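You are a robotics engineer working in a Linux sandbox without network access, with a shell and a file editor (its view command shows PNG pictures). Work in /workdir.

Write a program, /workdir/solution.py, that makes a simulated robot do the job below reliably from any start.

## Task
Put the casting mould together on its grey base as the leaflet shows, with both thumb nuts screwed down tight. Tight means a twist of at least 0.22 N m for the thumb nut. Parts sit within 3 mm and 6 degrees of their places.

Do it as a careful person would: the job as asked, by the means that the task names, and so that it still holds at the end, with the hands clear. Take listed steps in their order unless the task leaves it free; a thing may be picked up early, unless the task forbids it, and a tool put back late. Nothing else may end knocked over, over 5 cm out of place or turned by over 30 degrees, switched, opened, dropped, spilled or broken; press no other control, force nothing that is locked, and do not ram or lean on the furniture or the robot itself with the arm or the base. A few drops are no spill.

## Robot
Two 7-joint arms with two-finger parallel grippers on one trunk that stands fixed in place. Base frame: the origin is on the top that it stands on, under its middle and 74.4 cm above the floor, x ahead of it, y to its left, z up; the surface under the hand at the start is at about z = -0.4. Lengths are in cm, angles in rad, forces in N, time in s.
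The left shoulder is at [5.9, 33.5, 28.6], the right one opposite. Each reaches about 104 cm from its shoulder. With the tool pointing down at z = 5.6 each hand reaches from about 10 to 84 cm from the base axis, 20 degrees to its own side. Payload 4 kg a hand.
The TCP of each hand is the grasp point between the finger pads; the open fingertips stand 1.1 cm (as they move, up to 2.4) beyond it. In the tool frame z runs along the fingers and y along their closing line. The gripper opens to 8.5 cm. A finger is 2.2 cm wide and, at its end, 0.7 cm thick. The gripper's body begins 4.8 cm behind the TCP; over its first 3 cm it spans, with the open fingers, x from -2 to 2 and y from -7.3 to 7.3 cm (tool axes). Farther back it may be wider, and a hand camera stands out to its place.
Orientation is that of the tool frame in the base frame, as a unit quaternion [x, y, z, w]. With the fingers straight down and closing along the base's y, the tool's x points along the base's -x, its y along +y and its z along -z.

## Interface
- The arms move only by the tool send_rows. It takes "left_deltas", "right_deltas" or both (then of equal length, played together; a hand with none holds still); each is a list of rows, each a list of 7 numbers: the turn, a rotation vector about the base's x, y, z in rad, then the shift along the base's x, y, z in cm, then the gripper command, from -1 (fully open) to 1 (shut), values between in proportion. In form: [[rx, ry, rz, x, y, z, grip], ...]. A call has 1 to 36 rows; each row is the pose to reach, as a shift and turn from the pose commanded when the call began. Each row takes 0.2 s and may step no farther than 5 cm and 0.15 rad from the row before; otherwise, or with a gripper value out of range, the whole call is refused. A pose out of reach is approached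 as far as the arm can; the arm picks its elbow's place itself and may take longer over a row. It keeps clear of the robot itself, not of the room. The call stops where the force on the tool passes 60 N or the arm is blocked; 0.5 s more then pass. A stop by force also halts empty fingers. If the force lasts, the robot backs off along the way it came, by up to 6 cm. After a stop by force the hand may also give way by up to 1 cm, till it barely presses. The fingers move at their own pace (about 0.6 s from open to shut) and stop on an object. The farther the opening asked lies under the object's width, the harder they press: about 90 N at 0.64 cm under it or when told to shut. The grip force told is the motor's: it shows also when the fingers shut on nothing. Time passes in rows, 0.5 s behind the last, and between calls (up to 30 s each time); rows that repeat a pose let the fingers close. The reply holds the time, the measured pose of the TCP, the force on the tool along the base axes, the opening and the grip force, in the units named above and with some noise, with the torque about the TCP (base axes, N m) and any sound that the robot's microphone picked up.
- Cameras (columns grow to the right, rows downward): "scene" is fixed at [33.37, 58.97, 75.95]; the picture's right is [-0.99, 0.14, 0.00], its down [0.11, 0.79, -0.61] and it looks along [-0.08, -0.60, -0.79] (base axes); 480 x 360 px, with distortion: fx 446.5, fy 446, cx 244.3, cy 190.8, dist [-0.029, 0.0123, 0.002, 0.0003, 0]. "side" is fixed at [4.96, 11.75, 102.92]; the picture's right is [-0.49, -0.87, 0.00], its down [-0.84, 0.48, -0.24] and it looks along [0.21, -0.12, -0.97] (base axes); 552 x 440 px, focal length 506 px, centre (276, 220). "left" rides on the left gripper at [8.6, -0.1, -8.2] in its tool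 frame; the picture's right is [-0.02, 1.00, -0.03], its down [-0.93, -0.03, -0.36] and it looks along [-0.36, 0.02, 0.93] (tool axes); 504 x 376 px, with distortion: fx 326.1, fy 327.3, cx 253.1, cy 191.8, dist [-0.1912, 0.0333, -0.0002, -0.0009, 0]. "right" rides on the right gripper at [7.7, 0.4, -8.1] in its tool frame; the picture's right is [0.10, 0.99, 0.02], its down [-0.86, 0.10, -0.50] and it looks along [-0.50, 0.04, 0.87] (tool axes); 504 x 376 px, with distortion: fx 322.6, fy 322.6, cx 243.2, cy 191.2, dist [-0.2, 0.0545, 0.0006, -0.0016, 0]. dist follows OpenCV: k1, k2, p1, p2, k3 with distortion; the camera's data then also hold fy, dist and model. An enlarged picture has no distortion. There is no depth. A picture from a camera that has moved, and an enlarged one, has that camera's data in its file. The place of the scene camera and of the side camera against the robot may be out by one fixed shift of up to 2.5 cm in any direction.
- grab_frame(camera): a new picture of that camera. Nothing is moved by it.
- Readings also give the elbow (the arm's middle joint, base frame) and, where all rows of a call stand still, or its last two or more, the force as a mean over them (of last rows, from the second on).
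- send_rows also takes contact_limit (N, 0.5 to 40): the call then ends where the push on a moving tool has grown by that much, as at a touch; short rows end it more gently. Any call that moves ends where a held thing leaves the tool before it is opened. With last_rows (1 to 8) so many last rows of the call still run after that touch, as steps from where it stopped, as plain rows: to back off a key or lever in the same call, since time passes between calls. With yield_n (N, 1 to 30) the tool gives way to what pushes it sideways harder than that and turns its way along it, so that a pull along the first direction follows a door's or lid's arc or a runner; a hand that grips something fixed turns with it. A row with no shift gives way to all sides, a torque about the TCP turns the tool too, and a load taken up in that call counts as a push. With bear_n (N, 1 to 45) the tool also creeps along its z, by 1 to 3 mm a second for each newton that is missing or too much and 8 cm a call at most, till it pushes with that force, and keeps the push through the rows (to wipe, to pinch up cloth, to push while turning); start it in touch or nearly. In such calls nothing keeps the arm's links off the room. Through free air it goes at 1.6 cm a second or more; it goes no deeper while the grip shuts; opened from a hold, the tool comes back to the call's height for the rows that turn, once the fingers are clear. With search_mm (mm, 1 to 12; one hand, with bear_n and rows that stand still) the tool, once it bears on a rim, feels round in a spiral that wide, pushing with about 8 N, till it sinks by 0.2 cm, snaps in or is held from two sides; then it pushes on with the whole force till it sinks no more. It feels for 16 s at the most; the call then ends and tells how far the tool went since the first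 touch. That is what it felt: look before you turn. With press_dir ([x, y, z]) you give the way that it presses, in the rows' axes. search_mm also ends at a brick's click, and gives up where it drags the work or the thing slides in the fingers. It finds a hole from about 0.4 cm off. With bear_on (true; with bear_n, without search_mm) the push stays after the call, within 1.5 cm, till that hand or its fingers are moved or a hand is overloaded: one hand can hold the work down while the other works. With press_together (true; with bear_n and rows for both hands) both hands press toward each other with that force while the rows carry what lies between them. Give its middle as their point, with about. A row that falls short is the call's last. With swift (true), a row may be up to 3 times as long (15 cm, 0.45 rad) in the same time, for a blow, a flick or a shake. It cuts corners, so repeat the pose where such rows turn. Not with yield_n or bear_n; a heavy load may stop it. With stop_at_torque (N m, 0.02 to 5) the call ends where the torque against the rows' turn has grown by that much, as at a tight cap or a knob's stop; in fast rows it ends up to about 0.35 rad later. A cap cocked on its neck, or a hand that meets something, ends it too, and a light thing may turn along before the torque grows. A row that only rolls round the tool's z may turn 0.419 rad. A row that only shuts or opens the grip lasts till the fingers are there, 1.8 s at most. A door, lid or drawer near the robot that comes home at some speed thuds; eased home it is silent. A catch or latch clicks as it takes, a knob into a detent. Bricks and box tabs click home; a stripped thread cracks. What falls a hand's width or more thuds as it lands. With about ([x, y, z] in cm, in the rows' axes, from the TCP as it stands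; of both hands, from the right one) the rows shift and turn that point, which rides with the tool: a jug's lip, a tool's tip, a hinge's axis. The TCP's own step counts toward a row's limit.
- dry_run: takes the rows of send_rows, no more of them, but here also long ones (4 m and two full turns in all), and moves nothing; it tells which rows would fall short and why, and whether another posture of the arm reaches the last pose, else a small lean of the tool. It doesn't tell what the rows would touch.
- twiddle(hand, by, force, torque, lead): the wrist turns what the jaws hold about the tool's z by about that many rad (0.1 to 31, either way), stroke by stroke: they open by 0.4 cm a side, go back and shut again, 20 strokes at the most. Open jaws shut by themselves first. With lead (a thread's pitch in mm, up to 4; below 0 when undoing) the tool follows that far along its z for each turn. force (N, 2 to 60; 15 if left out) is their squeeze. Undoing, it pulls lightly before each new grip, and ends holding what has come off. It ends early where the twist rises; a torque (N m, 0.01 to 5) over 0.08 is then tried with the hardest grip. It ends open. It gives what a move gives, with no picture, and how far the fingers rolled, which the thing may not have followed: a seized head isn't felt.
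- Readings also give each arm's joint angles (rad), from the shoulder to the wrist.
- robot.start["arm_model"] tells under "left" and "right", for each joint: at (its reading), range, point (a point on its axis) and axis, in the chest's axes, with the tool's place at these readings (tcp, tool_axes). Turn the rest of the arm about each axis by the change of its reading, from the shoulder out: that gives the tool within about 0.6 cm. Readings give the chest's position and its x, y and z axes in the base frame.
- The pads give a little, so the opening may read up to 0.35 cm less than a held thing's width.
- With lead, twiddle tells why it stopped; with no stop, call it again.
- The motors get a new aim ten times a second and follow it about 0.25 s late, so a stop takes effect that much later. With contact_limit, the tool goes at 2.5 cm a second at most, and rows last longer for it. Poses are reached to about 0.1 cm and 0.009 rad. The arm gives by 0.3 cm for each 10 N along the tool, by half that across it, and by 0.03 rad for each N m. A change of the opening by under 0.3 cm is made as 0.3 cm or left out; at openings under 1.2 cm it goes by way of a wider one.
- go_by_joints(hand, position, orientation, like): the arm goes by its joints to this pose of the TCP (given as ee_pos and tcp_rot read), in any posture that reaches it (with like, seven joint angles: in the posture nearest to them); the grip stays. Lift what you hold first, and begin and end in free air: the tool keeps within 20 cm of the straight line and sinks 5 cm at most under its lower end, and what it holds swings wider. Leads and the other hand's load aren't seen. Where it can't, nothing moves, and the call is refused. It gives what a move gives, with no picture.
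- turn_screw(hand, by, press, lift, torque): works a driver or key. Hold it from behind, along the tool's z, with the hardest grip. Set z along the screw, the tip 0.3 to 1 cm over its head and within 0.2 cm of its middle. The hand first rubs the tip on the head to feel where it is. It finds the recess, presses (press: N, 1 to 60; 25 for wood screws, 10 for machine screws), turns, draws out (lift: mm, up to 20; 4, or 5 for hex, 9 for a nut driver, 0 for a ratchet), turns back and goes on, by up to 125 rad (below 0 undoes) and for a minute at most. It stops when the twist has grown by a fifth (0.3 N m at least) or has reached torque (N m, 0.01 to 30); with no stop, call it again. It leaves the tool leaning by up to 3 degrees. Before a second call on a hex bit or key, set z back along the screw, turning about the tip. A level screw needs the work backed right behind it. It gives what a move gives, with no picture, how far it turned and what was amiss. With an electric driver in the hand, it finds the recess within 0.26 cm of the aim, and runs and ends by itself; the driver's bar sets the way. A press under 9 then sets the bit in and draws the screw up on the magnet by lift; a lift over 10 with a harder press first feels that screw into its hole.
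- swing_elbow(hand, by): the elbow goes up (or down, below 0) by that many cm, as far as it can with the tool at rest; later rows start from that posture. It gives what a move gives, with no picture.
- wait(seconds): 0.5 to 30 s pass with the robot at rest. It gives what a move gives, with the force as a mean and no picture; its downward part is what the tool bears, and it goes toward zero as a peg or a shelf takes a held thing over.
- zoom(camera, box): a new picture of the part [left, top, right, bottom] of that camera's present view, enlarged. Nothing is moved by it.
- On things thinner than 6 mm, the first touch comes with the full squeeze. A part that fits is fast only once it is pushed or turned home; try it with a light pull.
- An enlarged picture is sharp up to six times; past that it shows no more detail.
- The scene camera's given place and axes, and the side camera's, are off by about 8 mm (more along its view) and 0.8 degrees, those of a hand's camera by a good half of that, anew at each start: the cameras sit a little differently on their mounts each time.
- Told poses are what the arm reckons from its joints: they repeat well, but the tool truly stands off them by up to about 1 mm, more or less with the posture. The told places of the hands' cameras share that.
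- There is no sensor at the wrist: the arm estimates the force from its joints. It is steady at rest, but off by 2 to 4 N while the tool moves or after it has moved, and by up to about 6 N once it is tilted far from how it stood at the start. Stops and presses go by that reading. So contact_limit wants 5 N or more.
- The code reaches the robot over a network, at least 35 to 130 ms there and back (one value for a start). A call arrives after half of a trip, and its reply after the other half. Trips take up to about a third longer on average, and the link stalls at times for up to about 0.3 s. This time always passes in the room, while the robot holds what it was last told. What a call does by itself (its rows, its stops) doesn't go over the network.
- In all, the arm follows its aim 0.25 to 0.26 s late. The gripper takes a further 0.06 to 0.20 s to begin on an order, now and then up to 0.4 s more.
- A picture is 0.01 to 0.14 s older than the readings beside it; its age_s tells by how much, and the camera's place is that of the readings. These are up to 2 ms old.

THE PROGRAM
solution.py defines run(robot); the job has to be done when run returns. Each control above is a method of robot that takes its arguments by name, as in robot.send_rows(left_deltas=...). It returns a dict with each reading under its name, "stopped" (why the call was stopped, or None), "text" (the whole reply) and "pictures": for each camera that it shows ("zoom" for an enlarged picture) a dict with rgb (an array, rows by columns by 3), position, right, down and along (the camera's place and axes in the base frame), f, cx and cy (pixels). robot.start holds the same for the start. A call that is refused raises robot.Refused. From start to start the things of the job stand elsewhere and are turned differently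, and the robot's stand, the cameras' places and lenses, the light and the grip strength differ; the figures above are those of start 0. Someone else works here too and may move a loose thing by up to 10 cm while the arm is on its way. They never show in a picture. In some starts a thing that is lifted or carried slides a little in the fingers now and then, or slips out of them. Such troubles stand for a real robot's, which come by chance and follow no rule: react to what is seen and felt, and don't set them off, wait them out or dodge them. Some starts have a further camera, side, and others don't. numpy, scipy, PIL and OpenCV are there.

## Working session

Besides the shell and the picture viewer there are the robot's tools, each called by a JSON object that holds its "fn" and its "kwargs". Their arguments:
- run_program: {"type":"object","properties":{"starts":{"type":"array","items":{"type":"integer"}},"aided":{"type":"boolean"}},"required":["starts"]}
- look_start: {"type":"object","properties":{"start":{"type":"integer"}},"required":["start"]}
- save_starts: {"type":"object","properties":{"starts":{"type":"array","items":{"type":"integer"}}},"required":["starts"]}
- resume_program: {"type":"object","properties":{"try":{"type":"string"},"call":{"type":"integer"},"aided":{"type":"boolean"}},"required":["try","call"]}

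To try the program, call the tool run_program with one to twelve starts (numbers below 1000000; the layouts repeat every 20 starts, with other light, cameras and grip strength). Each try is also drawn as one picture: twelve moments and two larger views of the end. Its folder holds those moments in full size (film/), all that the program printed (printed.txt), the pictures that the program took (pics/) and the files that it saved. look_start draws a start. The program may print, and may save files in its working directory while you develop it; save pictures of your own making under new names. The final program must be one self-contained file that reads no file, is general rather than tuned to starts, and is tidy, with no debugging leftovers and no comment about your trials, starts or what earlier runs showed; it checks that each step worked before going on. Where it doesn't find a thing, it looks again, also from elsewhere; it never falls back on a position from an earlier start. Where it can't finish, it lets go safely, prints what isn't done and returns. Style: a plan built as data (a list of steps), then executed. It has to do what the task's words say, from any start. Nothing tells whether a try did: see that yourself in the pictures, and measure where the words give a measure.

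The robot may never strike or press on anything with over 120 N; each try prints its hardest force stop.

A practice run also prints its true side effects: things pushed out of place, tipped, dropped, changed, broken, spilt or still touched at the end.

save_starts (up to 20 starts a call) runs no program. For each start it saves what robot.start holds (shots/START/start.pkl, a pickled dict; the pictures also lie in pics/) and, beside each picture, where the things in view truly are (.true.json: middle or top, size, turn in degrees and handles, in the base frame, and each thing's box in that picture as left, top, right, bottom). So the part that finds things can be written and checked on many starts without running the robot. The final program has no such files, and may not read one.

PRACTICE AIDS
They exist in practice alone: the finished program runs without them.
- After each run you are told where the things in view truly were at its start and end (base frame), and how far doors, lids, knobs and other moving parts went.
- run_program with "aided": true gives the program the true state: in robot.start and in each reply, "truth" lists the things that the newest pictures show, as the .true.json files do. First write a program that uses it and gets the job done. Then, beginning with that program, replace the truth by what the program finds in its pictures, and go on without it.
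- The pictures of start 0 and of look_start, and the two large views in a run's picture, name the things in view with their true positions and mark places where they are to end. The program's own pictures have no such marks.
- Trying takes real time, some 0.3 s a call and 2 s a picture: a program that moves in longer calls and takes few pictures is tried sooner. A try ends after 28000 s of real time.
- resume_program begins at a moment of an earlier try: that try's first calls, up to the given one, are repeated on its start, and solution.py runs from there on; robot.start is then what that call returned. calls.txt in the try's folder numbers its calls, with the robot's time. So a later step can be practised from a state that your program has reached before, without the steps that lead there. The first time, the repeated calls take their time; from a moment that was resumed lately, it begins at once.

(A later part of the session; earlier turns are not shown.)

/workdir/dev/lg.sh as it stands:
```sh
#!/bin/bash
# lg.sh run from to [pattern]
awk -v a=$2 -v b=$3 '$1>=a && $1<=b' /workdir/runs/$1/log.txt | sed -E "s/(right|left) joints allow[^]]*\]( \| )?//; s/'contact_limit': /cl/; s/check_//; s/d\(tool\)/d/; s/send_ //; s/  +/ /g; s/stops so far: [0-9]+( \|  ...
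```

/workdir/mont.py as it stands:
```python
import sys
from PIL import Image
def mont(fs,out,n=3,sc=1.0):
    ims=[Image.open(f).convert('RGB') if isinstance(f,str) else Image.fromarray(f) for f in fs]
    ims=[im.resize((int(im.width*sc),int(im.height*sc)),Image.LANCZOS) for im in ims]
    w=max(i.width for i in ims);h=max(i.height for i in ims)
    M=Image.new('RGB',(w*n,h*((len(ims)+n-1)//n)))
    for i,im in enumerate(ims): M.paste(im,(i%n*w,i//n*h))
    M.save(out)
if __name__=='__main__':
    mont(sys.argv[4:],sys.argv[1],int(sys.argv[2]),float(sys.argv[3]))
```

View /workdir/start0/pics/000_scene.png

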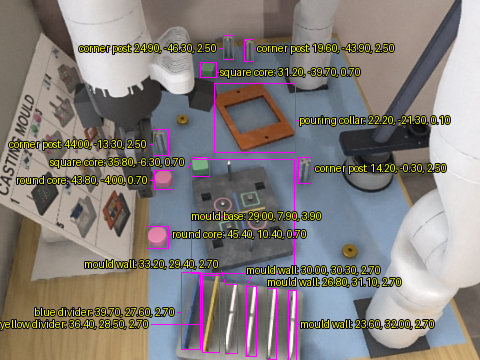

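{"fn": "run_program", "kwargs": {"starts": [0,1,2,3,4,6]}}

```text
start 0: the program ran to its end; ended at 765 s after 489 calls; force stops 0; side effects: none; picture: runs/012_start0/film.png
truly, at the start (base frame, cm): mould base middle [29.0, 7.9, 3.9], turned -84.0 degrees; round core middle [43.8, -4.0, 0.7], turned 135.0 degrees; corner post middle [24.9, -46.3, 2.5], turned 35.0 degrees; square core middle [31.2, -39.7, 0.7], turned -107.0 degrees; corner post middle [44.0, -13.3, 2.5], turned 122.0 degrees; square core middle [35.8, -6.3, 0.7], turned 2.0 degrees; corner post middle [19.6, -43.9, 2.5], turned 98.0 degrees; round core middle [45.4, 10.4, 0.7], turned 158.0 degrees; corner post middle [14.2, -0.3, 2.5], turned 147.0 degrees; mould wall middle [23.6, 32.0, 2.7], turned 75.0 degrees; mould wall middle [26.8, 31.1, 2.7], turned 75.0 degrees; mould wall middle [30.0, 30.3, 2.7], turned 75.0 degrees; mould wall middle [33.2, 29.4, 2.7], turned 75.0 degrees; blue divider middle [39.7, 27.6, 2.7], turned 75.0 degrees; yellow divider middle [36.4, 28.5, 2.7], turned 75.0 degrees; pouring collar middle [22.2, -21.3, 0.1], turned -76.0 degrees
truly, at the end (base frame, cm): mould base middle [29.0, 7.9, 3.9], turned -84.0 degrees; round core middle [32.1, 5.4, 2.7], turned 142.0 degrees; corner post middle [35.2, 2.8, 3.4], turned 6.0 degrees; square core middle [31.5, 11.0, 2.7], turned -84.0 degrees; corner post middle [34.1, 14.1, 3.4], turned -174.0 degrees; square core middle [26.5, 4.8, 2.7], turned 6.0 degrees; corner post middle [22.8, 12.9, 3.4], turned -84.0 degrees; round core middle [25.9, 10.4, 2.7], turned 164.0 degrees; corner post middle [24.0, 1.7, 3.4], turned -174.0 degrees; mould wall middle [34.7, 8.5, 4.0], turned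 96.0 degrees; mould wall middle [23.5, 7.3, 4.0], turned 96.0 degrees; mould wall middle [29.7, 2.3, 4.0], turned 6.0 degrees; mould wall middle [28.4, 13.6, 4.0], turned 6.0 degrees; blue divider middle [29.1, 7.9, 4.0], turned 96.0 degrees; yellow divider middle [29.1, 7.8, 4.0], turned 6.0 degrees; pouring collar middle [29.0, 7.9, 6.8], turned -84.0 degrees
the pouring collar is not in the fingers
a pouring collar is not where it was
a thumb nut is not where it was
a thumb nut is not where it was
a thumb nut is not where it was

start 1: the program ran to its end; ended at 163 s after 88 calls; force stops 0; side effects: mo core2 is still touched; picture: runs/012_start1/film.png
truly, at the start (base frame, cm): mould base middle [26.6, 18.4, 3.8], turned -80.0 degrees; round core middle [38.1, 29.9, 0.4], turned 108.0 degrees; corner post middle [51.7, -14.4, 2.3], turned -165.0 degrees; square core middle [37.8, -7.9, 0.4], turned -88.0 degrees; corner post middle [47.2, -16.2, 2.3], turned 98.0 degrees; square core middle [1.9, 19.7, 0.4], turned -95.0 degrees; corner post middle [12.9, -24.1, 2.3], turned 38.0 degrees; round core middle [42.9, -0.4, 0.4], turned 67.0 degrees; corner post middle [32.6, -24.7, 2.3], turned -78.0 degrees; mould wall middle [16.6, 40.3, 2.5], turned 99.0 degrees; mould wall middle [20.2, 40.8, 2.5], turned 99.0 degrees; mould wall middle [23.7, 41.4, 2.5], turned 99.0 degrees; mould wall middle [27.2, 42.0, 2.5], turned 99.0 degrees; blue divider middle [30.7, 42.6, 2.5], turned 99.0 degrees; yellow divider middle [34.2, 43.2, 2.5], turned 99.0 degrees; pouring collar middle [19.3, -10.2, -0.2], turned -77.0 degrees
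truly, at the end (base frame, cm): mould base middle [26.6, 18.4, 3.8], turned -80.0 degrees; round core middle [38.1, 29.9, 0.4], turned 108.0 degrees; corner post middle [51.7, -14.4, 2.3], turned -165.0 degrees; square core middle [24.2, 15.0, 2.5], turned -80.0 degrees; corner post middle [47.2, -16.2, 2.3], turned 98.0 degrees; square core middle [0.8, 19.9, 11.8], turned -95.0 degrees; corner post middle [12.9, -24.1, 2.3], turned 38.0 degrees; round core middle [42.9, -0.4, 0.4], turned 67.0 degrees; corner post middle [32.6, -24.7, 2.3], turned -78.0 degrees; mould wall middle [16.6, 40.3, 2.5], turned 99.0 degrees; mould wall middle [20.2, 40.8, 2.5], turned 99.0 degrees; mould wall middle [23.7, 41.4, 2.5], turned 99.0 degrees; mould wall middle [27.2, 42.0, 2.5], turned 99.0 degrees; blue divider middle [30.7, 42.6, 2.5], turned 99.0 degrees; yellow divider middle [34.2, 43.2, 2.5], turned 99.0 degrees; pouring collar middle [19.3, -10.2, -0.2], turned -77.0 degrees
the right arm found no free way

start 2: the program ran to its end; ended at 801 s after 508 calls; force stops 0; side effects: none; picture: runs/012_start2/film.png
truly, at the start (base frame, cm): mould base middle [29.1, 8.0, 3.5], turned -82.0 degrees; round core middle [1.8, -12.5, 0.2], turned 4.0 degrees; corner post middle [13.7, -11.1, 2.1], turned 96.0 degrees; square core middle [41.1, 20.4, 0.2], turned 101.0 degrees; corner post middle [27.7, -40.5, 2.1], turned 175.0 degrees; square core middle [41.8, 10.5, 0.2], turned 125.0 degrees; corner post middle [34.9, -25.7, 2.1], turned -51.0 degrees; round core middle [35.6, -12.7, 0.2], turned -51.0 degrees; corner post middle [37.7, -17.6, 2.1], turned -128.0 degrees; mould wall middle [19.9, 32.4, 2.3], turned 90.0 degrees; mould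 wall middle [23.3, 32.4, 2.3], turned 90.0 degrees; mould wall middle [26.8, 32.4, 2.3], turned 90.0 degrees; mould wall middle [30.3, 32.4, 2.3], turned 90.0 degrees; blue divider middle [37.3, 32.5, 2.3], turned -90.0 degrees; yellow divider middle [33.8, 32.5, 2.3], turned -90.0 degrees; pouring collar middle [24.4, -20.0, -0.4], turned -89.0 degrees
truly, at the end (base frame, cm): mould base middle [29.1, 8.0, 3.5], turned -82.0 degrees; round core middle [32.5, 5.4, 2.3], turned 33.0 degrees; corner post middle [24.1, 1.3, 3.1], turned 98.0 degrees; square core middle [26.7, 4.6, 2.3], turned 98.0 degrees; corner post middle [22.6, 13.0, 3.1], turned -82.0 degrees; square core middle [31.7, 11.2, 2.3], turned 98.0 degrees; corner post middle [34.2, 14.6, 3.1], turned 8.0 degrees; round core middle [25.8, 10.5, 2.3], turned 24.0 degrees; corner post middle [35.8, 2.9, 3.1], turned -82.0 degrees; mould wall middle [35.1, 8.8, 3.6], turned 98.0 degrees; mould wall middle [23.4, 7.1, 3.6], turned 98.0 degrees; mould wall middle [30.0, 2.1, 3.6], turned 8.0 degrees; mould wall middle [28.4, 13.9, 3.6], turned 8.0 degrees; blue divider middle [29.3, 8.0, 3.6], turned -83.0 degrees; yellow divider middle [29.3, 7.9, 3.6], turned -172.0 degrees; pouring collar middle [29.1, 7.9, 6.6], turned -83.0 degrees
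a square core is not where it was
a thumb nut is not where it was
a thumb nut is not where it was
a thumb nut is not where it was

start 3: the program ran to its end; ended at 705 s after 429 calls; force stops 0; side effects: none; picture: runs/012_start3/film.png
truly, at the start (base frame, cm): mould base middle [26.1, 20.8, 3.9], turned -84.0 degrees; round core middle [40.5, 30.5, 0.3], turned -89.0 degrees; corner post middle [13.4, -13.4, 2.4], turned 3.0 degrees; square core middle [41.7, -9.8, 0.3], turned 11.0 degrees; corner post middle [38.8, 8.3, 2.4], turned 55.0 degrees; square core middle [10.0, 15.5, 0.3], turned -65.0 degrees; corner post middle [47.2, 2.5, 2.4], turned -41.0 degrees; round core middle [42.2, 23.4, 0.3], turned -147.0 degrees; corner post middle [40.5, 0.9, 2.4], turned 80.0 degrees; mould wall middle [17.0, 42.1, 2.6], turned 104.0 degrees; mould wall middle [20.6, 42.9, 2.6], turned 104.0 degrees; mould wall middle [24.3, 43.8, 2.6], turned 104.0 degrees; mould wall middle [27.9, 44.7, 2.6], turned 104.0 degrees; blue divider middle [35.2, 46.5, 2.6], turned -76.0 degrees; yellow divider middle [31.6, 45.6, 2.6], turned -76.0 degrees; pouring collar middle [29.3, -6.3, -0.3], turned -80.0 degrees
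truly, at the end (base frame, cm): mould base middle [26.1, 20.8, 3.9], turned -84.0 degrees; round core middle [29.6, 18.0, 2.6], turned -84.0 degrees; corner post middle [31.8, 27.8, 3.4], turned -174.0 degrees; square core middle [29.0, 24.3, 2.6], turned 7.0 degrees; corner post middle [20.4, 13.8, 3.4], turned 96.0 degrees; square core middle [23.2, 17.3, 2.6], turned -84.0 degrees; corner post middle [19.1, 26.5, 3.4], turned 6.0 degrees; round core middle [22.6, 23.7, 2.6], turned -163.0 degrees; corner post middle [33.1, 15.2, 3.4], turned 96.0 degrees; mould wall middle [25.5, 27.1, 4.0], turned 6.0 degrees; mould wall middle [32.5, 21.5, 4.0], turned 96.0 degrees; mould wall middle [19.7, 20.2, 4.0], turned 96.0 degrees; mould wall middle [26.8, 14.4, 4.0], turned 6.0 degrees; blue divider middle [26.1, 20.7, 4.0], turned -84.0 degrees; yellow divider middle [26.1, 20.7, 4.0], turned -174.0 degrees; pouring collar middle [26.1, 20.9, 7.2], turned -84.0 degrees
the left arm found no free way
the left arm found no free way
the left arm found no free way

start 4: the program ran to its end; ended at 124 s after 63 calls; force stops 0; side effects: none; picture: runs/012_start4/film.png
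truly, at the start (base frame, cm): mould base middle [26.7, 7.0, 4.3], turned -85.0 degrees; round core middle [6.9, 8.6, 0.6], turned -80.0 degrees; corner post middle [35.3, -34.3, 2.8], turned -56.0 degrees; square core middle [40.0, 12.1, 0.6], turned 106.0 degrees; corner post middle [48.3, -27.7, 2.8], turned 48.0 degrees; square core middle [40.9, 5.7, 0.6], turned -88.0 degrees; corner post middle [44.6, -10.3, 2.8], turned 173.0 degrees; round core middle [44.4, -18.4, 0.6], turned -72.0 degrees; corner post middle [15.5, -9.9, 2.8], turned -152.0 degrees; mould wall middle [17.1, 29.3, 3.0], turned 96.0 degrees; mould wall middle [20.9, 29.8, 3.0], turned 96.0 degrees; mould wall middle [24.8, 30.2, 3.0], turned 96.0 degrees; mould wall middle [28.6, 30.6, 3.0], turned 96.0 degrees; blue divider middle [36.2, 31.5, 3.0], turned -84.0 degrees; yellow divider middle [32.4, 31.0, 3.0], turned -84.0 degrees; pouring collar middle [29.1, -19.4, 0.0], turned -79.0 degrees
truly, at the end (base frame, cm): mould base middle [26.7, 7.0, 4.3], turned -85.0 degrees; round core middle [6.9, 8.6, 0.6], turned -80.0 degrees; corner post middle [35.3, -34.3, 2.8], turned -56.0 degrees; square core middle [40.0, 12.1, 0.6], turned 106.0 degrees; corner post middle [48.3, -27.7, 2.8], turned 48.0 degrees; square core middle [27.8, 3.7, 3.7], turned -109.0 degrees; corner post middle [44.6, -10.3, 2.8], turned 173.0 degrees; round core middle [44.4, -18.4, 0.6], turned -72.0 degrees; corner post middle [15.5, -9.9, 2.8], turned -152.0 degrees; mould wall middle [17.1, 29.3, 3.0], turned 96.0 degrees; mould wall middle [20.9, 29.8, 3.0], turned 96.0 degrees; mould wall middle [24.8, 30.2, 3.0], turned 96.0 degrees; mould wall middle [28.6, 30.6, 3.0], turned 96.0 degrees; blue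 divider middle [36.2, 31.5, 3.0], turned -84.0 degrees; yellow divider middle [32.4, 31.0, 3.0], turned -84.0 degrees; pouring collar middle [29.1, -19.4, 0.0], turned -79.0 degrees
the left arm stopped on its way: stopped (left hand): the held thing left the tool; the commanded pose is now the measured one

start 6: the program ran to its end; ended at 263 s after 171 calls; force stops 0; side effects: none; picture: runs/012_start6/film.png
truly, at the start (base frame, cm): mould base middle [27.9, 15.5, 4.4], turned -83.0 degrees; round core middle [39.1, 22.7, 1.0], turned -29.0 degrees; corner post middle [15.0, 14.5, 3.0], turned 162.0 degrees; square core middle [36.1, -3.5, 1.0], turned -178.0 degrees; corner post middle [42.6, -23.8, 3.0], turned 80.0 degrees; square core middle [45.3, -16.8, 1.0], turned -8.0 degrees; corner post middle [19.0, -35.5, 3.0], turned 0.0 degrees; round core middle [42.6, 16.8, 1.0], turned -64.0 degrees; corner post middle [34.5, -33.9, 3.0], turned 47.0 degrees; mould wall middle [18.6, 43.2, 3.2], turned 81.0 degrees; mould wall middle [22.0, 42.6, 3.2], turned 81.0 degrees; mould wall middle [25.5, 42.1, 3.2], turned 81.0 degrees; mould wall middle [29.0, 41.5, 3.2], turned 81.0 degrees; blue divider middle [32.4, 40.9, 3.2], turned 81.0 degrees; yellow divider middle [35.9, 40.4, 3.2], turned 81.0 degrees; pouring collar middle [20.3, -9.0, 0.5], turned 11.0 degrees
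truly, at the end (base frame, cm): mould base middle [27.9, 15.5, 4.4], turned -83.0 degrees; round core middle [31.2, 12.9, 3.2], turned -46.0 degrees; corner post middle [13.9, 16.0, 0.9], turned -164.0 degrees; square core middle [25.3, 12.2, 3.2], turned -173.0 degrees; corner post middle [42.6, -23.8, 3.0], turned 80.0 degrees; square core middle [30.4, 18.8, 3.2], turned 7.0 degrees; corner post middle [19.0, -35.5, 3.0], turned 0.0 degrees; round core middle [24.6, 18.0, 3.2], turned -57.0 degrees; corner post middle [34.5, -33.9, 3.0], turned 47.0 degrees; mould wall middle [18.6, 43.2, 3.2], turned 81.0 degrees; mould wall middle [22.0, 42.6, 3.2], turned 81.0 degrees; mould wall middle [25.5, 42.1, 3.2], turned 81.0 degrees; mould wall middle [29.0, 41.5, 3.2], turned 81.0 degrees; blue divider middle [32.4, 40.9, 3.2], turned 81.0 degrees; yellow divider middle [35.9, 40.4, 3.2], turned 81.0 degrees; pouring collar middle [20.3, -9.0, 0.5], turned 11.0 degrees
a square core is not where it was
the right arm stopped on its way: stopped (right hand): the held thing left the tool; the commanded pose is now the measured one
```

```bash
cd /workdir && for s in 0 1 2 3 4 6; do cp runs/012_start$s/layout.pkl dev/layouts/$s.pkl; done; dev/lg.sh 012_start4 48 100 . 260; echo; dev/lg.sh 012_start6 50 200 "GRASP|SETB|SINK|go_by|SPOT" 220
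```

```text
48 72 L go_by -> 26.25,6.98,13.60 F 0,-0,1 w 8.51 g 0 q 0.91,0.31,0.01,2.14,-0.01,0.70,-0.10 dq 0.01 
50 75 L go_by -> 26.26,6.97,15.53 F -1,-1,-1 w 8.51 g 0 q 0.87,0.57,0.00,1.72,-0.04,1.30,-0.07 dq 0.00 
52 80 L go_by -> 26.25,7.02,13.55 F 1,-0,-0 w 8.51 g 0 q 1.12,0.30,0.03,2.18,0.31,0.67,-1.72 dq 0.03 
53 80 SPOT pouring collar ['29.1,-19.4,0.1'] k 1.3247 table -0.51 cpu 4.1
53 80 SPOT mould wall ['20.9,29.8,3.0', '24.8,30.3,3.0', '17.1,29.4,3.1', '28.6,30.7,3.0'] k 1.3247 table -0.51 cpu 8.5
53 80 SPOT blue divider ['36.2,31.5,3.0'] k 1.3247 table -0.51 cpu 3.4
53 80 SPOT yellow divider ['32.4,31.1,3.0'] k 1.3247 table -0.51 cpu 4.2
53 80 SPOT round core ['6.9,8.7,0.7', '44.4,-18.3,0.7'] k 1.3247 table -0.51 cpu 1.0
53 80 SPOT square core ['40.9,5.7,0.6', '40.0,12.1,0.7'] k 1.3247 table -0.51 cpu 4.5
53 80 SPOT thumb nut ['17.5,-33.4,0.0', '43.7,-6.2,0.1'] k 1.3247 table -0.51 cpu 1.1
53 80 SPOT corner post ['48.4,-27.7,2.8', '44.6,-10.3,2.8', '15.6,-9.8,2.8', '35.3,-34.2,2.8'] k 1.3247 table -0.51 cpu 3.3
53 80 GRASP square core left cost 0.54 (0.00 0.40) tilt -0 from 40.9,5.7,0.6 to 23.8,3.5,3.0 cpu 0.1
54 113 L go_by -> 40.99,5.68,13.90 F -1,0,2 w 8.51 g 0 q 0.68,0.51,0.03,1.77,-0.01,0.87,-2.25 dq 0.03 
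55 113 fit loose core 0.97/1.00 d 2,-10,-0 -0,0,1
56 114 L 1x 0.00,0.00,0.00 -> 40.99,5.68,13.88 F -1,1,2 w 5.04 g 0 
57 116 L 5x -0.15,-0.04,-8.52 -> 40.80,5.63,5.37 F 0,-1,-0 w 5.04 g 0 
58 116 fit loose core 0.95/1.00 d -2,4,2 -0,-0,-1
59 118 L 10x 0.06,0.02,-2.98 {cl8} -> 40.79,5.63,2.34 F -0,-0,2 w 5.04 g 0 T 0.10,-0.04,-0.20 
59 118 SINK -9,-3,-6 F -0,-0,2
60 119 L 1x 0.00,0.00,0.00 -> 40.86,5.65,2.31 F -1,-1,2 w 3.84 g 19 
61 121 L 4x 0.01,0.00,2.97 -> 40.88,5.62,5.37 F 2,-3,0 w 3.84 g 18 
62 122 L 5x 0.07,0.02,8.56 -> 40.90,5.70,13.96 F -2,-0,1 w 3.84 g 18 
63 124 L go_by -> 23.84,3.48,13.93 F 0,-1,-1 w 3.33 g 0 q 1.05,0.33,0.03,2.09,-0.01,0.72,-2.67 dq 0.03 heard: thud | stopped (left hand): the held thing left the tool
63 124 SETBACK the left arm stopped on its way: stopped (left hand): the held thing left the tool
63 124 END cpu 42

51 83 L go_by -> 27.33,15.93,13.21 F 0,1,-1 w 8.51 g 0 q 0.89,0.19,0.01,2.38,0.37,0.55,-1.59 dq 0.01 
52 83 SPOT pouring collar ['20.3,-9.0,0.5'] k 1.2077 table 0.02 cpu 3.8
52 83 SPOT mould wall ['25.5,42.1,3.2', '29.0,41.5,3.2', '22.1,42.7,3.2'] k 1.2077 table 0.02 cpu 8.1
52 83 SPOT blue divider ['32.4,41.0,3.2'] k 1.2077 table 0.02 cpu 5.4
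52 83 SPOT yellow divider ['35.9,40.4,3.2'] k 1.2077 table 0.02 cpu 7.2
52 83 SPOT round core ['39.1,22.7,1.1', '42.6,16.8,1.1'] k 1.2077 table 0.02 cpu 1.1
52 83 SPOT square core ['45.3,-16.8,1.1', '36.1,-3.4,1.1'] k 1.2077 table 0.02 cpu 4.0
52 83 SPOT thumb nut ['43.5,1.0,0.5', '39.2,-18.5,0.5'] k 1.2077 table 0.02 cpu 1.0
52 83 SPOT corner post ['42.6,-23.8,3.0', '19.1,-35.5,3.0', '34.5,-33.9,3.0', '15.1,14.5,3.0'] k 1.2077 table 0.02 cpu 3.2
52 83 GRASP square core right cost 0.91 (0.00 0.76) tilt -0 from 36.1,-3.4,1.1 to 25.2,12.2,3.3 cpu 0.3
53 116 R go_by -> 36.10,-3.39,14.26 F -2,0,2 w 8.51 g 0 q 0.76,0.47,-0.03,1.83,0.02,0.84,-0.75 dq 0.03 
57 119 SETBACK a square core is not where it was
57 119 GRASP square core right cost 1.04 (0.00 0.76) tilt -0 from 45.3,-16.8,1.1 to 30.4,18.7,3.3 cpu 0.1
58 124 R go_by -> 45.27,-16.73,14.36 F -1,0,1 w 4.72 g 0 q 0.41,0.46,0.03,1.83,-0.02,0.84,-2.07 dq 0.03 
63 129 SINK -2,-9,1 F 0,-1,4
67 139 L go_by -> 22.31,58.17,41.82 F 2,0,0 w 8.51 g 0 q -0.89,-0.10,0.10,1.60,0.01,1.55,-1.60 dq 0.11 
68 142 R go_by -> 30.41,18.77,14.31 F 1,0,1 w 3.53 g 19 q 1.13,0.76,0.01,1.26,-0.00,1.11,-2.58 dq 0.01 
69 144 L go_by -> 25.38,36.04,20.75 F 1,2,-0 w 8.51 g 0 q -0.77,0.24,0.02,2.20,-0.40,1.26,-1.38 dq 0.02 
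76 152 SINK -1,3,33 stop F 3,1,4
83 159 R go_by -> 26.72,-27.00,24.99 F -1,0,1 w 8.51 g 0 q 0.89,0.26,0.03,2.04,0.40,1.46,-2.49 dq 0.03 
87 159 SPOT square core [] k 1.2077 table 0.02 cpu 0.7
88 162 R go_by -> 38.02,-17.58,25.09 F -1,0,2 w 8.51 g 0 q 0.93,0.27,-0.03,1.95,0.65,1.21,-2.35 dq 0.03 
92 162 SPOT square core ['37.1,-9.7,1.1'] k 1.2077 table 0.02 cpu 0.8
92 162 GRASP square core right cost 0.93 (0.00 0.76) tilt -0 from 37.1,-9.7,1.1 to 25.2,12.2,3.2 cpu 0.1
93 166 R go_by -> 37.05,-9.68,14.34 F -1,-0,2 w 8.51 g 0 q 0.65,0.40,0.01,1.95,-0.01,0.79,-2.20 dq 0.02 
98 172 SINK 4,5,-2 F 1,1,2
102 179 R go_by -> 25.16,12.17,14.26 F 2,1,0 w 3.47 g 19 q 1.18,0.59,0.02,1.59,-0.01,0.95,-2.61 dq 0.02 
109 186 SINK 3,7,30 F 1,-1,6
115 192 GRASP round core right cost 0.87 (0.00 0.72) tilt -0 from 42.6,16.8,1.1 to 24.5,18.0,3.2 cpu 1.0
116 196 R go_by -> 42.52,16.82,14.29 F 1,-0,1 w 8.51 g 0 q 0.93,0.87,-0.01,1.04,0.01,1.23,-1.73 dq 0.01 
121 202 SINK 2,6,-1 F 0,-0,1
125 208 R go_by -> 24.47,17.99,14.27 F 3,-1,2 w 3.89 g 19 q 1.21,0.70,-0.02,1.40,0.01,1.05,-1.90 dq 0.02 
132 215 SINK -1,2,29 stop F 1,0,3
138 220 GRASP round core right cost 1.02 (0.13 0.72) tilt -0 from 39.1,22.7,1.1 to 31.1,12.9,3.3 cpu 0.4
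139 223 R go_by -> 39.09,22.71,14.24 F -0,-0,2 w 8.48 g 0 q 1.03,0.96,0.01,0.86,-0.00,1.33,-1.42 dq 0.01 
144 229 SINK 5,-2,-3 F 1,1,4
148 236 R go_by -> 31.14,12.85,14.31 F 1,0,1 w 3.83 g 19 q 1.06,0.65,-0.01,1.48,0.01,1.01,-1.74 dq 0.01 
155 243 SINK -0,1,27 F 0,-2,8
161 249 GRASP corner post right cost 0.78 (0.00 0.62) tilt -0 from 15.1,14.5,3.0 to 22.7,8.9,4.0 cpu 0.4
162 251 R go_by -> 15.05,14.50,17.95 F 1,2,2 w 8.51 g 0 q 1.38,0.53,-0.01,1.57,0.01,1.04,-1.70 dq 0.01 
167 257 SINK 1,-3,-4 F -1,-2,2
171 263 R go_by -> 18.40,12.32,17.79 F 1,-1,2 w 1.44 g 0 q 1.30,0.50,-0.01,1.62,0.00,1.01,-1.44 dq 0.37 heard: thud | stopped (right hand): the held thing left the tool
171 263 SETBACK the right arm stopped on its way: stopped (right hand): the held thing left the tool
```

```bash
cd /workdir && dev/lg.sh 012_start6 160 200 . 260; echo; dev/lg.sh 012_start0 420 500 . 200
```

```text
160 248 R 3x -0.14,0.14,6.51 -> 31.08,12.83,14.22 F 0,1,-0 w 4.84 g 0 
161 249 R 1x 0.00,0.00,0.00 -> 31.12,12.82,14.21 F 1,1,-1 w 8.51 g 0 
161 249 GRASP corner post right cost 0.78 (0.00 0.62) tilt -0 from 15.1,14.5,3.0 to 22.7,8.9,4.0 cpu 0.4
162 251 R go_by -> 15.05,14.50,17.95 F 1,2,2 w 8.51 g 0 q 1.38,0.53,-0.01,1.57,0.01,1.04,-1.70 dq 0.01 
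163 251 fit loose post 0.88/1.00 d 7,3,0 -0,-0,-3
164 252 R 1x 0.00,0.00,0.00 -> 15.08,14.51,17.92 F 1,2,1 w 3.17 g 0 
165 254 R 5x -0.07,0.00,-8.55 -> 14.99,14.54,9.33 F 2,1,2 w 3.17 g 0 
166 254 fit loose post 0.83/1.00 d -2,0,-1 -0,-0,-4
167 257 R 10x 0.02,-0.02,-2.99 {cl8} -> 15.02,14.47,6.33 F -1,-2,2 w 3.17 g 0 T 0.10,0.07,-0.03 
167 257 SINK 1,-3,-4 F -1,-2,2
168 258 R 1x 0.00,0.00,0.00 -> 15.02,14.47,6.35 F -1,-2,2 w 1.96 g 19 
169 260 R 4x 0.00,-0.01,3.00 -> 15.01,14.50,9.39 F 1,2,1 w 1.96 g 18 
170 261 R 5x 0.05,0.03,8.54 -> 15.09,14.51,17.98 F -0,2,1 w 1.96 g 19 
171 263 R go_by -> 18.40,12.32,17.79 F 1,-1,2 w 1.44 g 0 q 1.30,0.50,-0.01,1.62,0.00,1.01,-1.44 dq 0.37 heard: thud | stopped (right hand): the held thing left the tool
171 263 SETBACK the right arm stopped on its way: stopped (right hand): the held thing left the tool
171 263 END cpu 53

420 681 R go_by -> 26.07,-27.96,24.68 F 0,1,-3 w 8.52 g 0 q 0.99,0.19,-0.04,2.18,0.50,1.39,-2.38 dq 0.04 
424 681 SPOT pouring collar [] k 1.1533 table -0.34 cpu 0.6
425 683 R go_by -> 39.42,-18.08,24.81 F 2,1,-5 w 8.52 g 0 q 0.96,0.36,0.04,1.87,0.65,1.29,-2.51 dq 0.04 
429 683 SPOT pouring collar [] k 1.1533 table -0.34 cpu 0.6
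430 690 L go_by -> 36.90,27.05,25.96 F 3,2,-1 w 0.99 g 0 q -0.16,-0.08,-0.02,2.19,-0.45,0.88,1.84 dq 0.02 
434 690 SPOT pouring collar [] k 1.1533 table -0.34 cpu 0.6
435 694 L go_by -> 18.50,52.02,26.09 F 1,2,-1 w 0.99 g 0 q -0.93,0.29,0.03,1.83,0.02,1.57,2.50 dq 0.03 
439 694 SPOT pouring collar [] k 1.1533 table -0.34 cpu 0.6
440 697 R go_by -> 30.36,-13.73,28.68 F -0,0,-3 w 8.52 g 0 q 1.15,0.36,-0.01,1.75,0.50,1.59,-2.29 dq 0.01 
444 697 SPOT pouring collar ['13.8,-17.4,0.1'] k 1.1533 table -0.34 cpu 0.8
444 697 GRASP pouring collar left cost 2.20 (0.00 1.76) tilt -0 from 13.8,-17.4,0.1 to 29.1,8.0,6.8 cpu 0.5
445 702 R go_by -> 35.46,-27.34,41.91 F -1,-1,-1 w 8.52 g 0 q 0.21,-0.10,0.02,1.60,0.00,1.55,-2.29 dq 0.02 
446 710 L go_by -> 19.47,-15.23,13.78 F 0,1,-0 w 0.99 g 0 q 1.28,0.62,-0.02,1.56,0.01,0.96,-0.10 dq 0.02 
447 710 fit loose collar 0.99/0.97 d 2,10,-3 0,-0,1
448 711 L 1x 0.00,0.00,0.00 -> 19.48,-15.22,13.76 F 1,1,-0 w 2.67 g 0 
449 713 L 5x 0.08,0.02,-8.50 -> 19.51,-15.16,5.27 F 2,0,-0 w 2.67 g 0 
450 713 fit loose collar 0.99/0.74 d -5,-3,-1 0,-0,-1
451 716 L 11x -0.02,0.02,-3.01 {cl8} -> 19.52,-15.20,2.25 F 1,0,-3 w 2.67 g 0 T -0.21,0.03,-0.11 
451 716 SINK 1,-3,-0 F 1,0,-3
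452 717 L 1x 0.00,0.00,0.00 -> 19.49,-15.19,2.25 F 3,1,-1 w 1.47 g 50 
453 718 L 4x -0.01,-0.00,3.00 -> 19.48,-15.21,5.32 F 2,1,-2 w 1.47 g 50 
454 720 L 5x -0.03,-0.04,8.50 -> 19.43,-15.21,13.81 F 2,0,-2 w 1.47 g 49 
455 723 L go_by -> 35.05,8.59,13.80 F 0,-1,-2 w 1.47 g 50 q 0.67,0.40,-0.04,1.98,0.03,0.77,0.74 dq 0.04 
456 726 R go_by -> 24.28,-9.13,23.76 F 1,-1,-1 w 8.52 g 0 q 0.29,-0.07,-0.09,2.34,-0.72,0.84,-2.28 dq 0.09 
457 726 fit l M 0.92/0.39 d -2,0,-1 -1,0,2
458 726 fit r M 0.91/0.62 d -4,-8,12 -1,-0,-2
458 726 fit held collar 0.96/0.88 d 2,1,-6 -1,2,-1
459 728 L 2x 0.00,0.06,-1.98 -> 35.06,8.74,11.78 F 0,1,-2 w 1.47 g 50 
460 728 fit l M 0.91/0.36 d 3,-2,2 -0,0,1
461 728 fit r M 0.90/0.60 d -8,-6,9 -0,-1,-3
461 728 fit held collar 0.97/0.87 d 4,-5,-6 -0,1,0
462 730 L 3x -0.03,-0.01,-0.62 -> 35.00,8.70,11.15 F 2,2,-2 w 1.47 g 50 
463 734 L 17x 0.01,-0.01,-2.64 {cl8} -> 35.10,8.63,8.91 F 2,2,1 w 1.47 g 50 T -0.22,0.12,-0.16 stopped in row 17 (left hand): the force on the tool changed by as much as was asked; the commanded pose 
463 734 SINK 7,-5,38 stop F 2,2,1
464 735 L 1x 0.00,0.00,0.00 -> 35.01,8.67,8.92 F 2,1,-0 w 2.52 g 0 
465 736 L 4x -0.05,0.02,3.01 -> 34.99,8.73,11.97 F -1,0,-1 w 2.52 g 0 
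466 736 fit l M 0.91/0.37 d 0,0,0 -1,0,-2
467 736 fit r M 0.89/0.39 d -6,-3,7 -0,-2,-2
467 736 fit seated collar 0.98/0.85 d -3,5,2 1,2,3
468 738 L 1x 0.07,-0.07,1.86 -> 35.07,8.65,13.79 F 2,1,-0 w 2.52 g 0 
469 740 L 1x 0.00,0.00,0.00 -> 35.10,8.63,13.79 F 2,1,-0 w 8.52 g 0 
469 740 GRASP thumb nut right cost 1.82 (0.03 1.60) tilt -0 from 39.1,-21.7,0.1 to 30.0,-0.7,7.7 cpu 0.9
470 744 R go_by -> 39.13,-21.75,13.73 F -1,0,-1 w 8.52 g 0 q 0.32,0.34,0.00,2.08,-0.01,0.72,-2.67 dq 0.01 
471 744 fit loose nut 0.60/1.00 d 19,24,0 -0,-0,0
471 744 SETBACK a thumb nut is not where it was
471 744 GRASP thumb nut right cost 2.51 (0.72 1.60) tilt -0 from 9.5,19.1,0.2 to 28.2,16.7,7.7 cpu 0.4
472 749 L go_by -> 22.31,58.13,41.91 F 2,1,-1 w 8.52 g 0 q -0.88,-0.11,0.11,1.60,0.01,1.55,0.72 dq 0.12 
473 753 R go_by -> 9.50,19.01,13.72 F 0,-1,-2 w 8.52 g 0 q 1.50,0.66,-0.01,1.49,0.01,0.99,-1.52 dq 0.01 
474 753 fit loose nut 0.58/1.00 d 12,9,0 -0,-0,-0
474 753 SETBACK a thumb nut is not where it was
475 756 R go_by -> 26.05,-27.97,24.75 F 0,2,-2 w 8.52 g 0 q 1.02,0.19,-0.01,2.18,0.50,1.39,-2.37 dq 0.01 
479 756 SPOT thumb nut [] k 1.1533 table -0.34 cpu 0.2
480 758 R go_by -> 39.35,-18.03,24.82 F -0,2,-3 w 8.52 g 0 q 0.96,0.36,0.02,1.88,0.66,1.29,-2.53 dq 0.02 
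484 758 SPOT thumb nut ['38.9,-21.6,0.1'] k 1.1533 table -0.34 cpu 0.2
484 758 GRASP thumb nut right cost 1.83 (0.04 1.60) tilt -0 from 38.9,-21.6,0.1 to 30.0,-0.7,7.7 cpu 0.5
485 762 R go_by -> 38.95,-21.60,13.75 F -1,-1,-2 w 8.52 g 0 q 0.35,0.34,0.03,2.08,-0.02,0.73,-2.66 dq 0.03 
486 762 fit loose nut 0.61/1.00 d 24,2,0 -0,0,-0
487 764 R 1x 0.00,0.00,0.00 -> 38.93,-21.60,13.74 F -1,-1,-2 w 3.96 g 0 
488 765 R 5x 0.14,0.16,-8.52 -> 39.04,-21.49,5.20 F 0,-0,-1 w 3.96 g 0 
489 765 fit loose nut 0.51/1.00 d 23,3,-0 -0,0,0
489 765 SETBACK a thumb nut is not where it was
489 765 END cpu 91
```

```bash
cd /workdir && dev/lg.sh 012_start0 405 420 . 240; for s in 0 1 2 3 4 6; do echo start $s; grep -E "1x 0.00,0.00,0.00" runs/012_start$s/log.txt | grep -vE "g 0 " | sed -E 's/.*(w [0-9.]+ g [0-9]+).*/\1/' | tr '\n' ';'; echo; done
```

```text
405 654 R go_by -> 35.46,-27.37,41.93 F -1,0,-3 w 8.52 g 0 q 0.28,-0.10,0.08,1.60,0.01,1.55,-1.40 dq 0.10 
406 657 L go_by -> 16.64,-22.85,13.77 F 2,0,-3 w 8.52 g 0 q 1.37,0.76,-0.01,1.29,0.01,1.09,-0.07 dq 0.01 
407 657 fit loose collar 0.98/0.98 d 6,9,1 -0,0,1
408 659 L 1x 0.00,0.00,0.00 -> 16.60,-22.83,13.79 F 2,1,-1 w 2.67 g 0 
409 660 L 5x -0.10,0.02,-8.52 -> 16.51,-22.76,5.18 F 2,0,-1 w 2.67 g 0 
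410 660 fit loose collar 1.00/0.71 d 5,-1,4 -0,0,-2
411 663 L 10x 0.00,0.04,-2.93 {cl8} -> 16.58,-22.80,2.93 F 1,0,-0 w 2.67 g 0 T -0.13,0.14,-0.24 stopped in row 10 (left hand): the force on the tool changed by as much as was asked; the commanded pose now lies on the row's line, as far alon
411 663 SINK 6,-4,63 stop F 1,0,-0
412 664 L 1x 0.00,0.00,0.00 -> 16.58,-22.82,2.98 F 1,1,6 w 0.99 g 0 
413 665 L 4x 0.00,-0.01,3.03 -> 16.52,-22.84,6.00 F 0,1,-1 w 0.99 g 0 
414 667 L 4x 0.07,-0.03,7.79 -> 16.61,-22.81,13.74 F 2,0,-1 w 0.99 g 0 
414 667 SETBACK the pouring collar is not in the fingers
414 667 GRASP pouring collar left cost 2.09 (0.00 1.88) tilt -0 from 22.4,-21.3,11.6 to 29.1,8.0,6.8 cpu 0.4
415 668 L go_by -> 16.60,-22.79,17.81 F 2,1,-1 w 0.99 g 0 q 1.36,0.72,-0.03,1.23,0.02,1.19,-0.08 dq 0.03 
416 668 fit loose collar 0.14/0.74 d -31,63,-0 0,0,7
416 668 SETBACK a pouring collar is not where it was
417 670 L go_by -> 18.75,-11.05,24.34 F 1,1,-1 w 0.99 g 0 q 1.16,0.49,-0.16,1.43,0.05,1.33,-0.16 dq 0.01 
418 676 L go_by -> 25.23,46.46,39.44 F 1,1,-1 w 0.99 g 0 q -0.69,-0.16,-0.10,1.72,0.02,1.62,-0.16 dq 0.03 
419 677 L go_by -> 22.28,58.16,41.92 F 0,0,-2 w 0.99 g 0 q -0.98,-0.10,0.02,1.60,0.00,1.55,-0.09 dq 0.02 
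420 681 R go_by -> 26.07,-27.96,24.68 F 0,1,-3 w 8.52 g 0 q 0.99,0.19,-0.04,2.18,0.50,1.39,-2.38 dq 0.04 
start 0
w 3.33 g 52;w 3.33 g 52;w 3.69 g 44;w 3.69 g 53;w 1.89 g 58;w 1.83 g 52;w 1.89 g 52;w 1.83 g 51;w 0.48 g 87;w 0.48 g 87;w 0.45 g 86;w 0.48 g 87;w 0.45 g 87;w 0.45 g 87;w 1.47 g 50;
start 1
w 3.55 g 50;w 3.55 g 54;
start 2
w 3.47 g 50;w 3.47 g 52;w 3.82 g 47;w 3.82 g 51;w 1.91 g 47;w 1.91 g 45;w 1.91 g 52;w 1.95 g 46;w 0.47 g 75;w 0.47 g 75;w 0.47 g 75;w 0.47 g 75;w 0.47 g 74;w 0.47 g 75;w 1.56 g 53;
start 3
w 3.77 g 40;w 3.77 g 42;w 4.16 g 41;w 4.16 g 41;w 2.09 g 41;w 2.09 g 41;w 2.09 g 42;w 2.09 g 41;w 0.52 g 69;w 0.52 g 69;w 0.52 g 68;w 0.52 g 69;w 0.52 g 69;w 0.52 g 69;w 1.68 g 41;
start 4
w 3.84 g 19;
start 6
w 3.53 g 19;w 3.47 g 19;w 3.89 g 19;w 3.83 g 19;w 1.96 g 19;
```

```bash
cd /workdir && ls runs/012_start0/o0489* runs/012_start0/o0474*; python3 mont.py v/a.png 3 1 runs/012_start0/o0489* runs/012_start0/o0474* runs/012_start0/o0486*; ls runs/012_start4/film runs/012_start6/film
```

```text
runs/012_start0/o0474_271.jpg
runs/012_start0/o0489_273.jpg
runs/012_start4/film:
00_0s.png
01_5s.png
02_18s.png
03_31s.png
04_40s.png
05_45s.png
06_62s.png
07_67s.png
08_72s.png
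09_81s.png
10_119s.png
11_124s.png

runs/012_start6/film:
00_0s.png
01_15s.png
02_43s.png
03_55s.png
04_77s.png
05_116s.png
06_139s.png
07_155s.png
08_186s.png
09_208s.png
10_244s.png
11_263s.png
```

View /workdir/v/a.png

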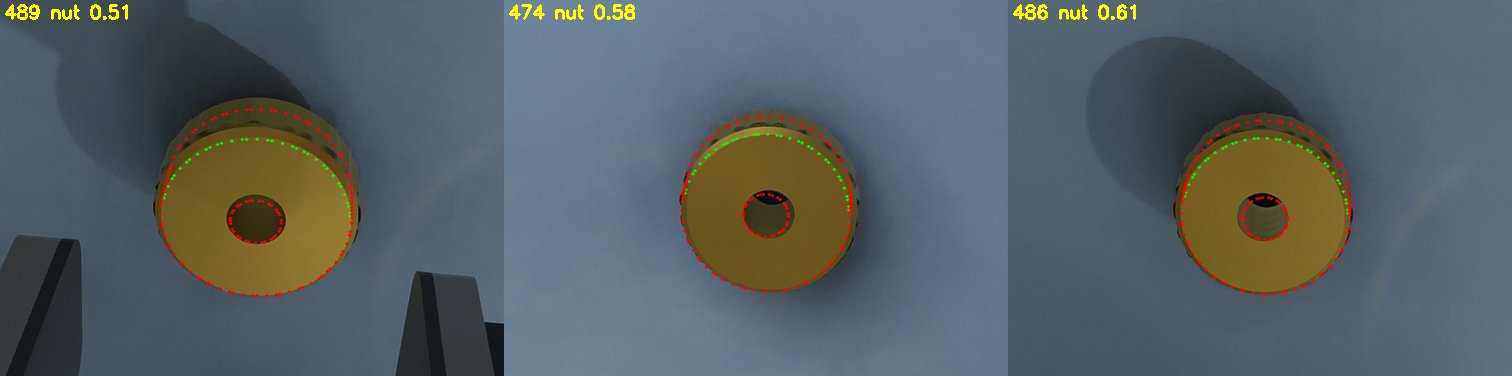

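```bash
cd /workdir && cat dev/tail_x.py; dev/lg.sh 012_start1 66 100 "GRASP|SETB|go_by" 200; echo; dev/lg.sh 012_start3 405 430 "GRASP|SETB|go_by" 200; sed -n '465,472p' runs/012_start0/calls.txt | cut -c1-150; ls runs/012_start0 | grep -v jpg
```

```text
def run(robot):
    w=Worker(robot); L,R=w.hands; D=[]
    T=shift(30,-5,16)@turn(1.57*Z)@DOWN
    w.pilot.go(R,w.pilot.viewpoint(R,[T,T@turn(PI*Z)]))
    eye=np.array([30,27,27.]); along=unit(np.array([30,-5,20])-eye)
    rights = [unit(np.cross((np.cos(a), np.sin(a), .3), along)) for a in np.arange(12) * PI / 6]
    st=w.pilot.viewpoint(L,[make_pose(eye,[r,np.cross(along,r),along])@inverse(L.mount) for r in rights])
    L.swing(st.pose,st.joints)
    def shot(b):
        p=L.picture_of(apply(R.pose,np.array([[0,0,3-b]])),b); im=np.ascontiguousarray((255*(p.raw/255)**.5).astype(np.uint8))
        for x,y,z,r in carried([R.pose],R.balls(R.opening,9)).tolist()+R.chain.balls(R.joints).tolist():
            if r: cv2.circle(im,tuple(p.project(np.array([x,y,z])).astype(int)),int(r*p.focal[0]/np.linalg.norm(p.eye-[x,y,z])),(0,255,0),1)
        for bx in finger_boxes(R.opening):
            c=apply(R.pose@bx.pose,np.array(list(itertools.product((1,-1),repeat=3)))*bx.half)
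            cv2.polylines(im,[cv2.convexHull(p.project(c).astype(np.int32))],True,(255,0,0),1)
        D.append(im)
    for o in (4.4,1.4): R.grip(o); shot(6)
    st=w.pilot.viewpoint(R,[R.pose@turn(PI/2*Z),R.pose@turn(-PI/2*Z)]); R.swing(st.pose,st.joints); shot(6); shot(14)
    cv2.imwrite('g.png',np.vstack([np.hstack(D[:2]),np.hstack(D[2:])])[...,::-1])
77 147 GRASP square core right cost 2.40 (0.46 1.74) tilt 15 from 1.8,19.8,0.4 to 29.0,21.9,2.6 cpu 0.3
78 149 R go_by -> 1.02,12.26,13.87 F -0,1,-1 w 8.48 g 0 q 1.75,0.69,-0.02,1.46,0.14,1.24,-2.13 dq 0.01 
79 150 R go_by -> 0.34,19.97,13.64 F -1,-0,-1 w 8.48 g 0 q 1.81,0.74,-0.02,1.36,0.28,1.15,-2.04 dq 0.02 
88 162 L go_by -> 22.28,58.15,41.90 F 3,-1,-2 w 8.51 g 0 q -0.99,-0.10,0.01,1.60,-0.00,1.55,-1.25 dq 0.01 
88 162 SETBACK the right arm found no free way

413 681 L go_by -> 22.27,58.20,41.87 F 0,1,-2 w 8.48 g 0 q -0.96,-0.10,0.03,1.60,0.01,1.55,2.54 dq 0.04 
414 684 R go_by -> 32.76,21.40,13.75 F 3,-2,-4 w 1.68 g 42 q 1.12,0.84,0.01,1.11,-0.01,1.18,0.57 dq 0.01 
415 687 L go_by -> 16.58,42.98,29.70 F -4,1,-0 w 8.48 g 0 q -1.80,0.51,-0.29,2.06,-0.34,1.75,2.79 dq 0.01 
428 701 GRASP thumb nut left cost 2.38 (0.18 1.67) tilt -0 from 18.6,-25.1,-0.3 to 27.1,11.1,8.2 cpu 0.9
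429 705 R go_by -> 33.61,-21.41,41.83 F 4,-3,1 w 8.53 g 0 q 0.38,-0.10,-0.01,1.60,-0.00,1.55,0.56 dq 0.02 
429 705 SETBACK the left arm found no free way
429 705 GRASP thumb nut left cost 2.38 (0.19 1.67) tilt -0 from 18.6,-25.1,-0.3 to 27.1,11.1,8.2 cpu 0.9
429 705 SETBACK the left arm found no free way
429 705 GRASP thumb nut left cost 2.38 (0.19 1.67) tilt -0 from 18.6,-25.1,-0.3 to 27.1,11.1,8.2 cpu 0.9
429 705 SETBACK the left arm found no free way
465 736.4 s send_rows
466 736.5 s zoom
467 736.8 s zoom
468 738.0 s send_rows
469 739.8 s send_rows
470 743.5 s go_by_joints
471 743.6 s zoom
472 748.9 s go_by_joints
calls.txt
film
film.png
fits.pkl
layout.pkl
log.txt
pics
printed.txt
solution.py
```

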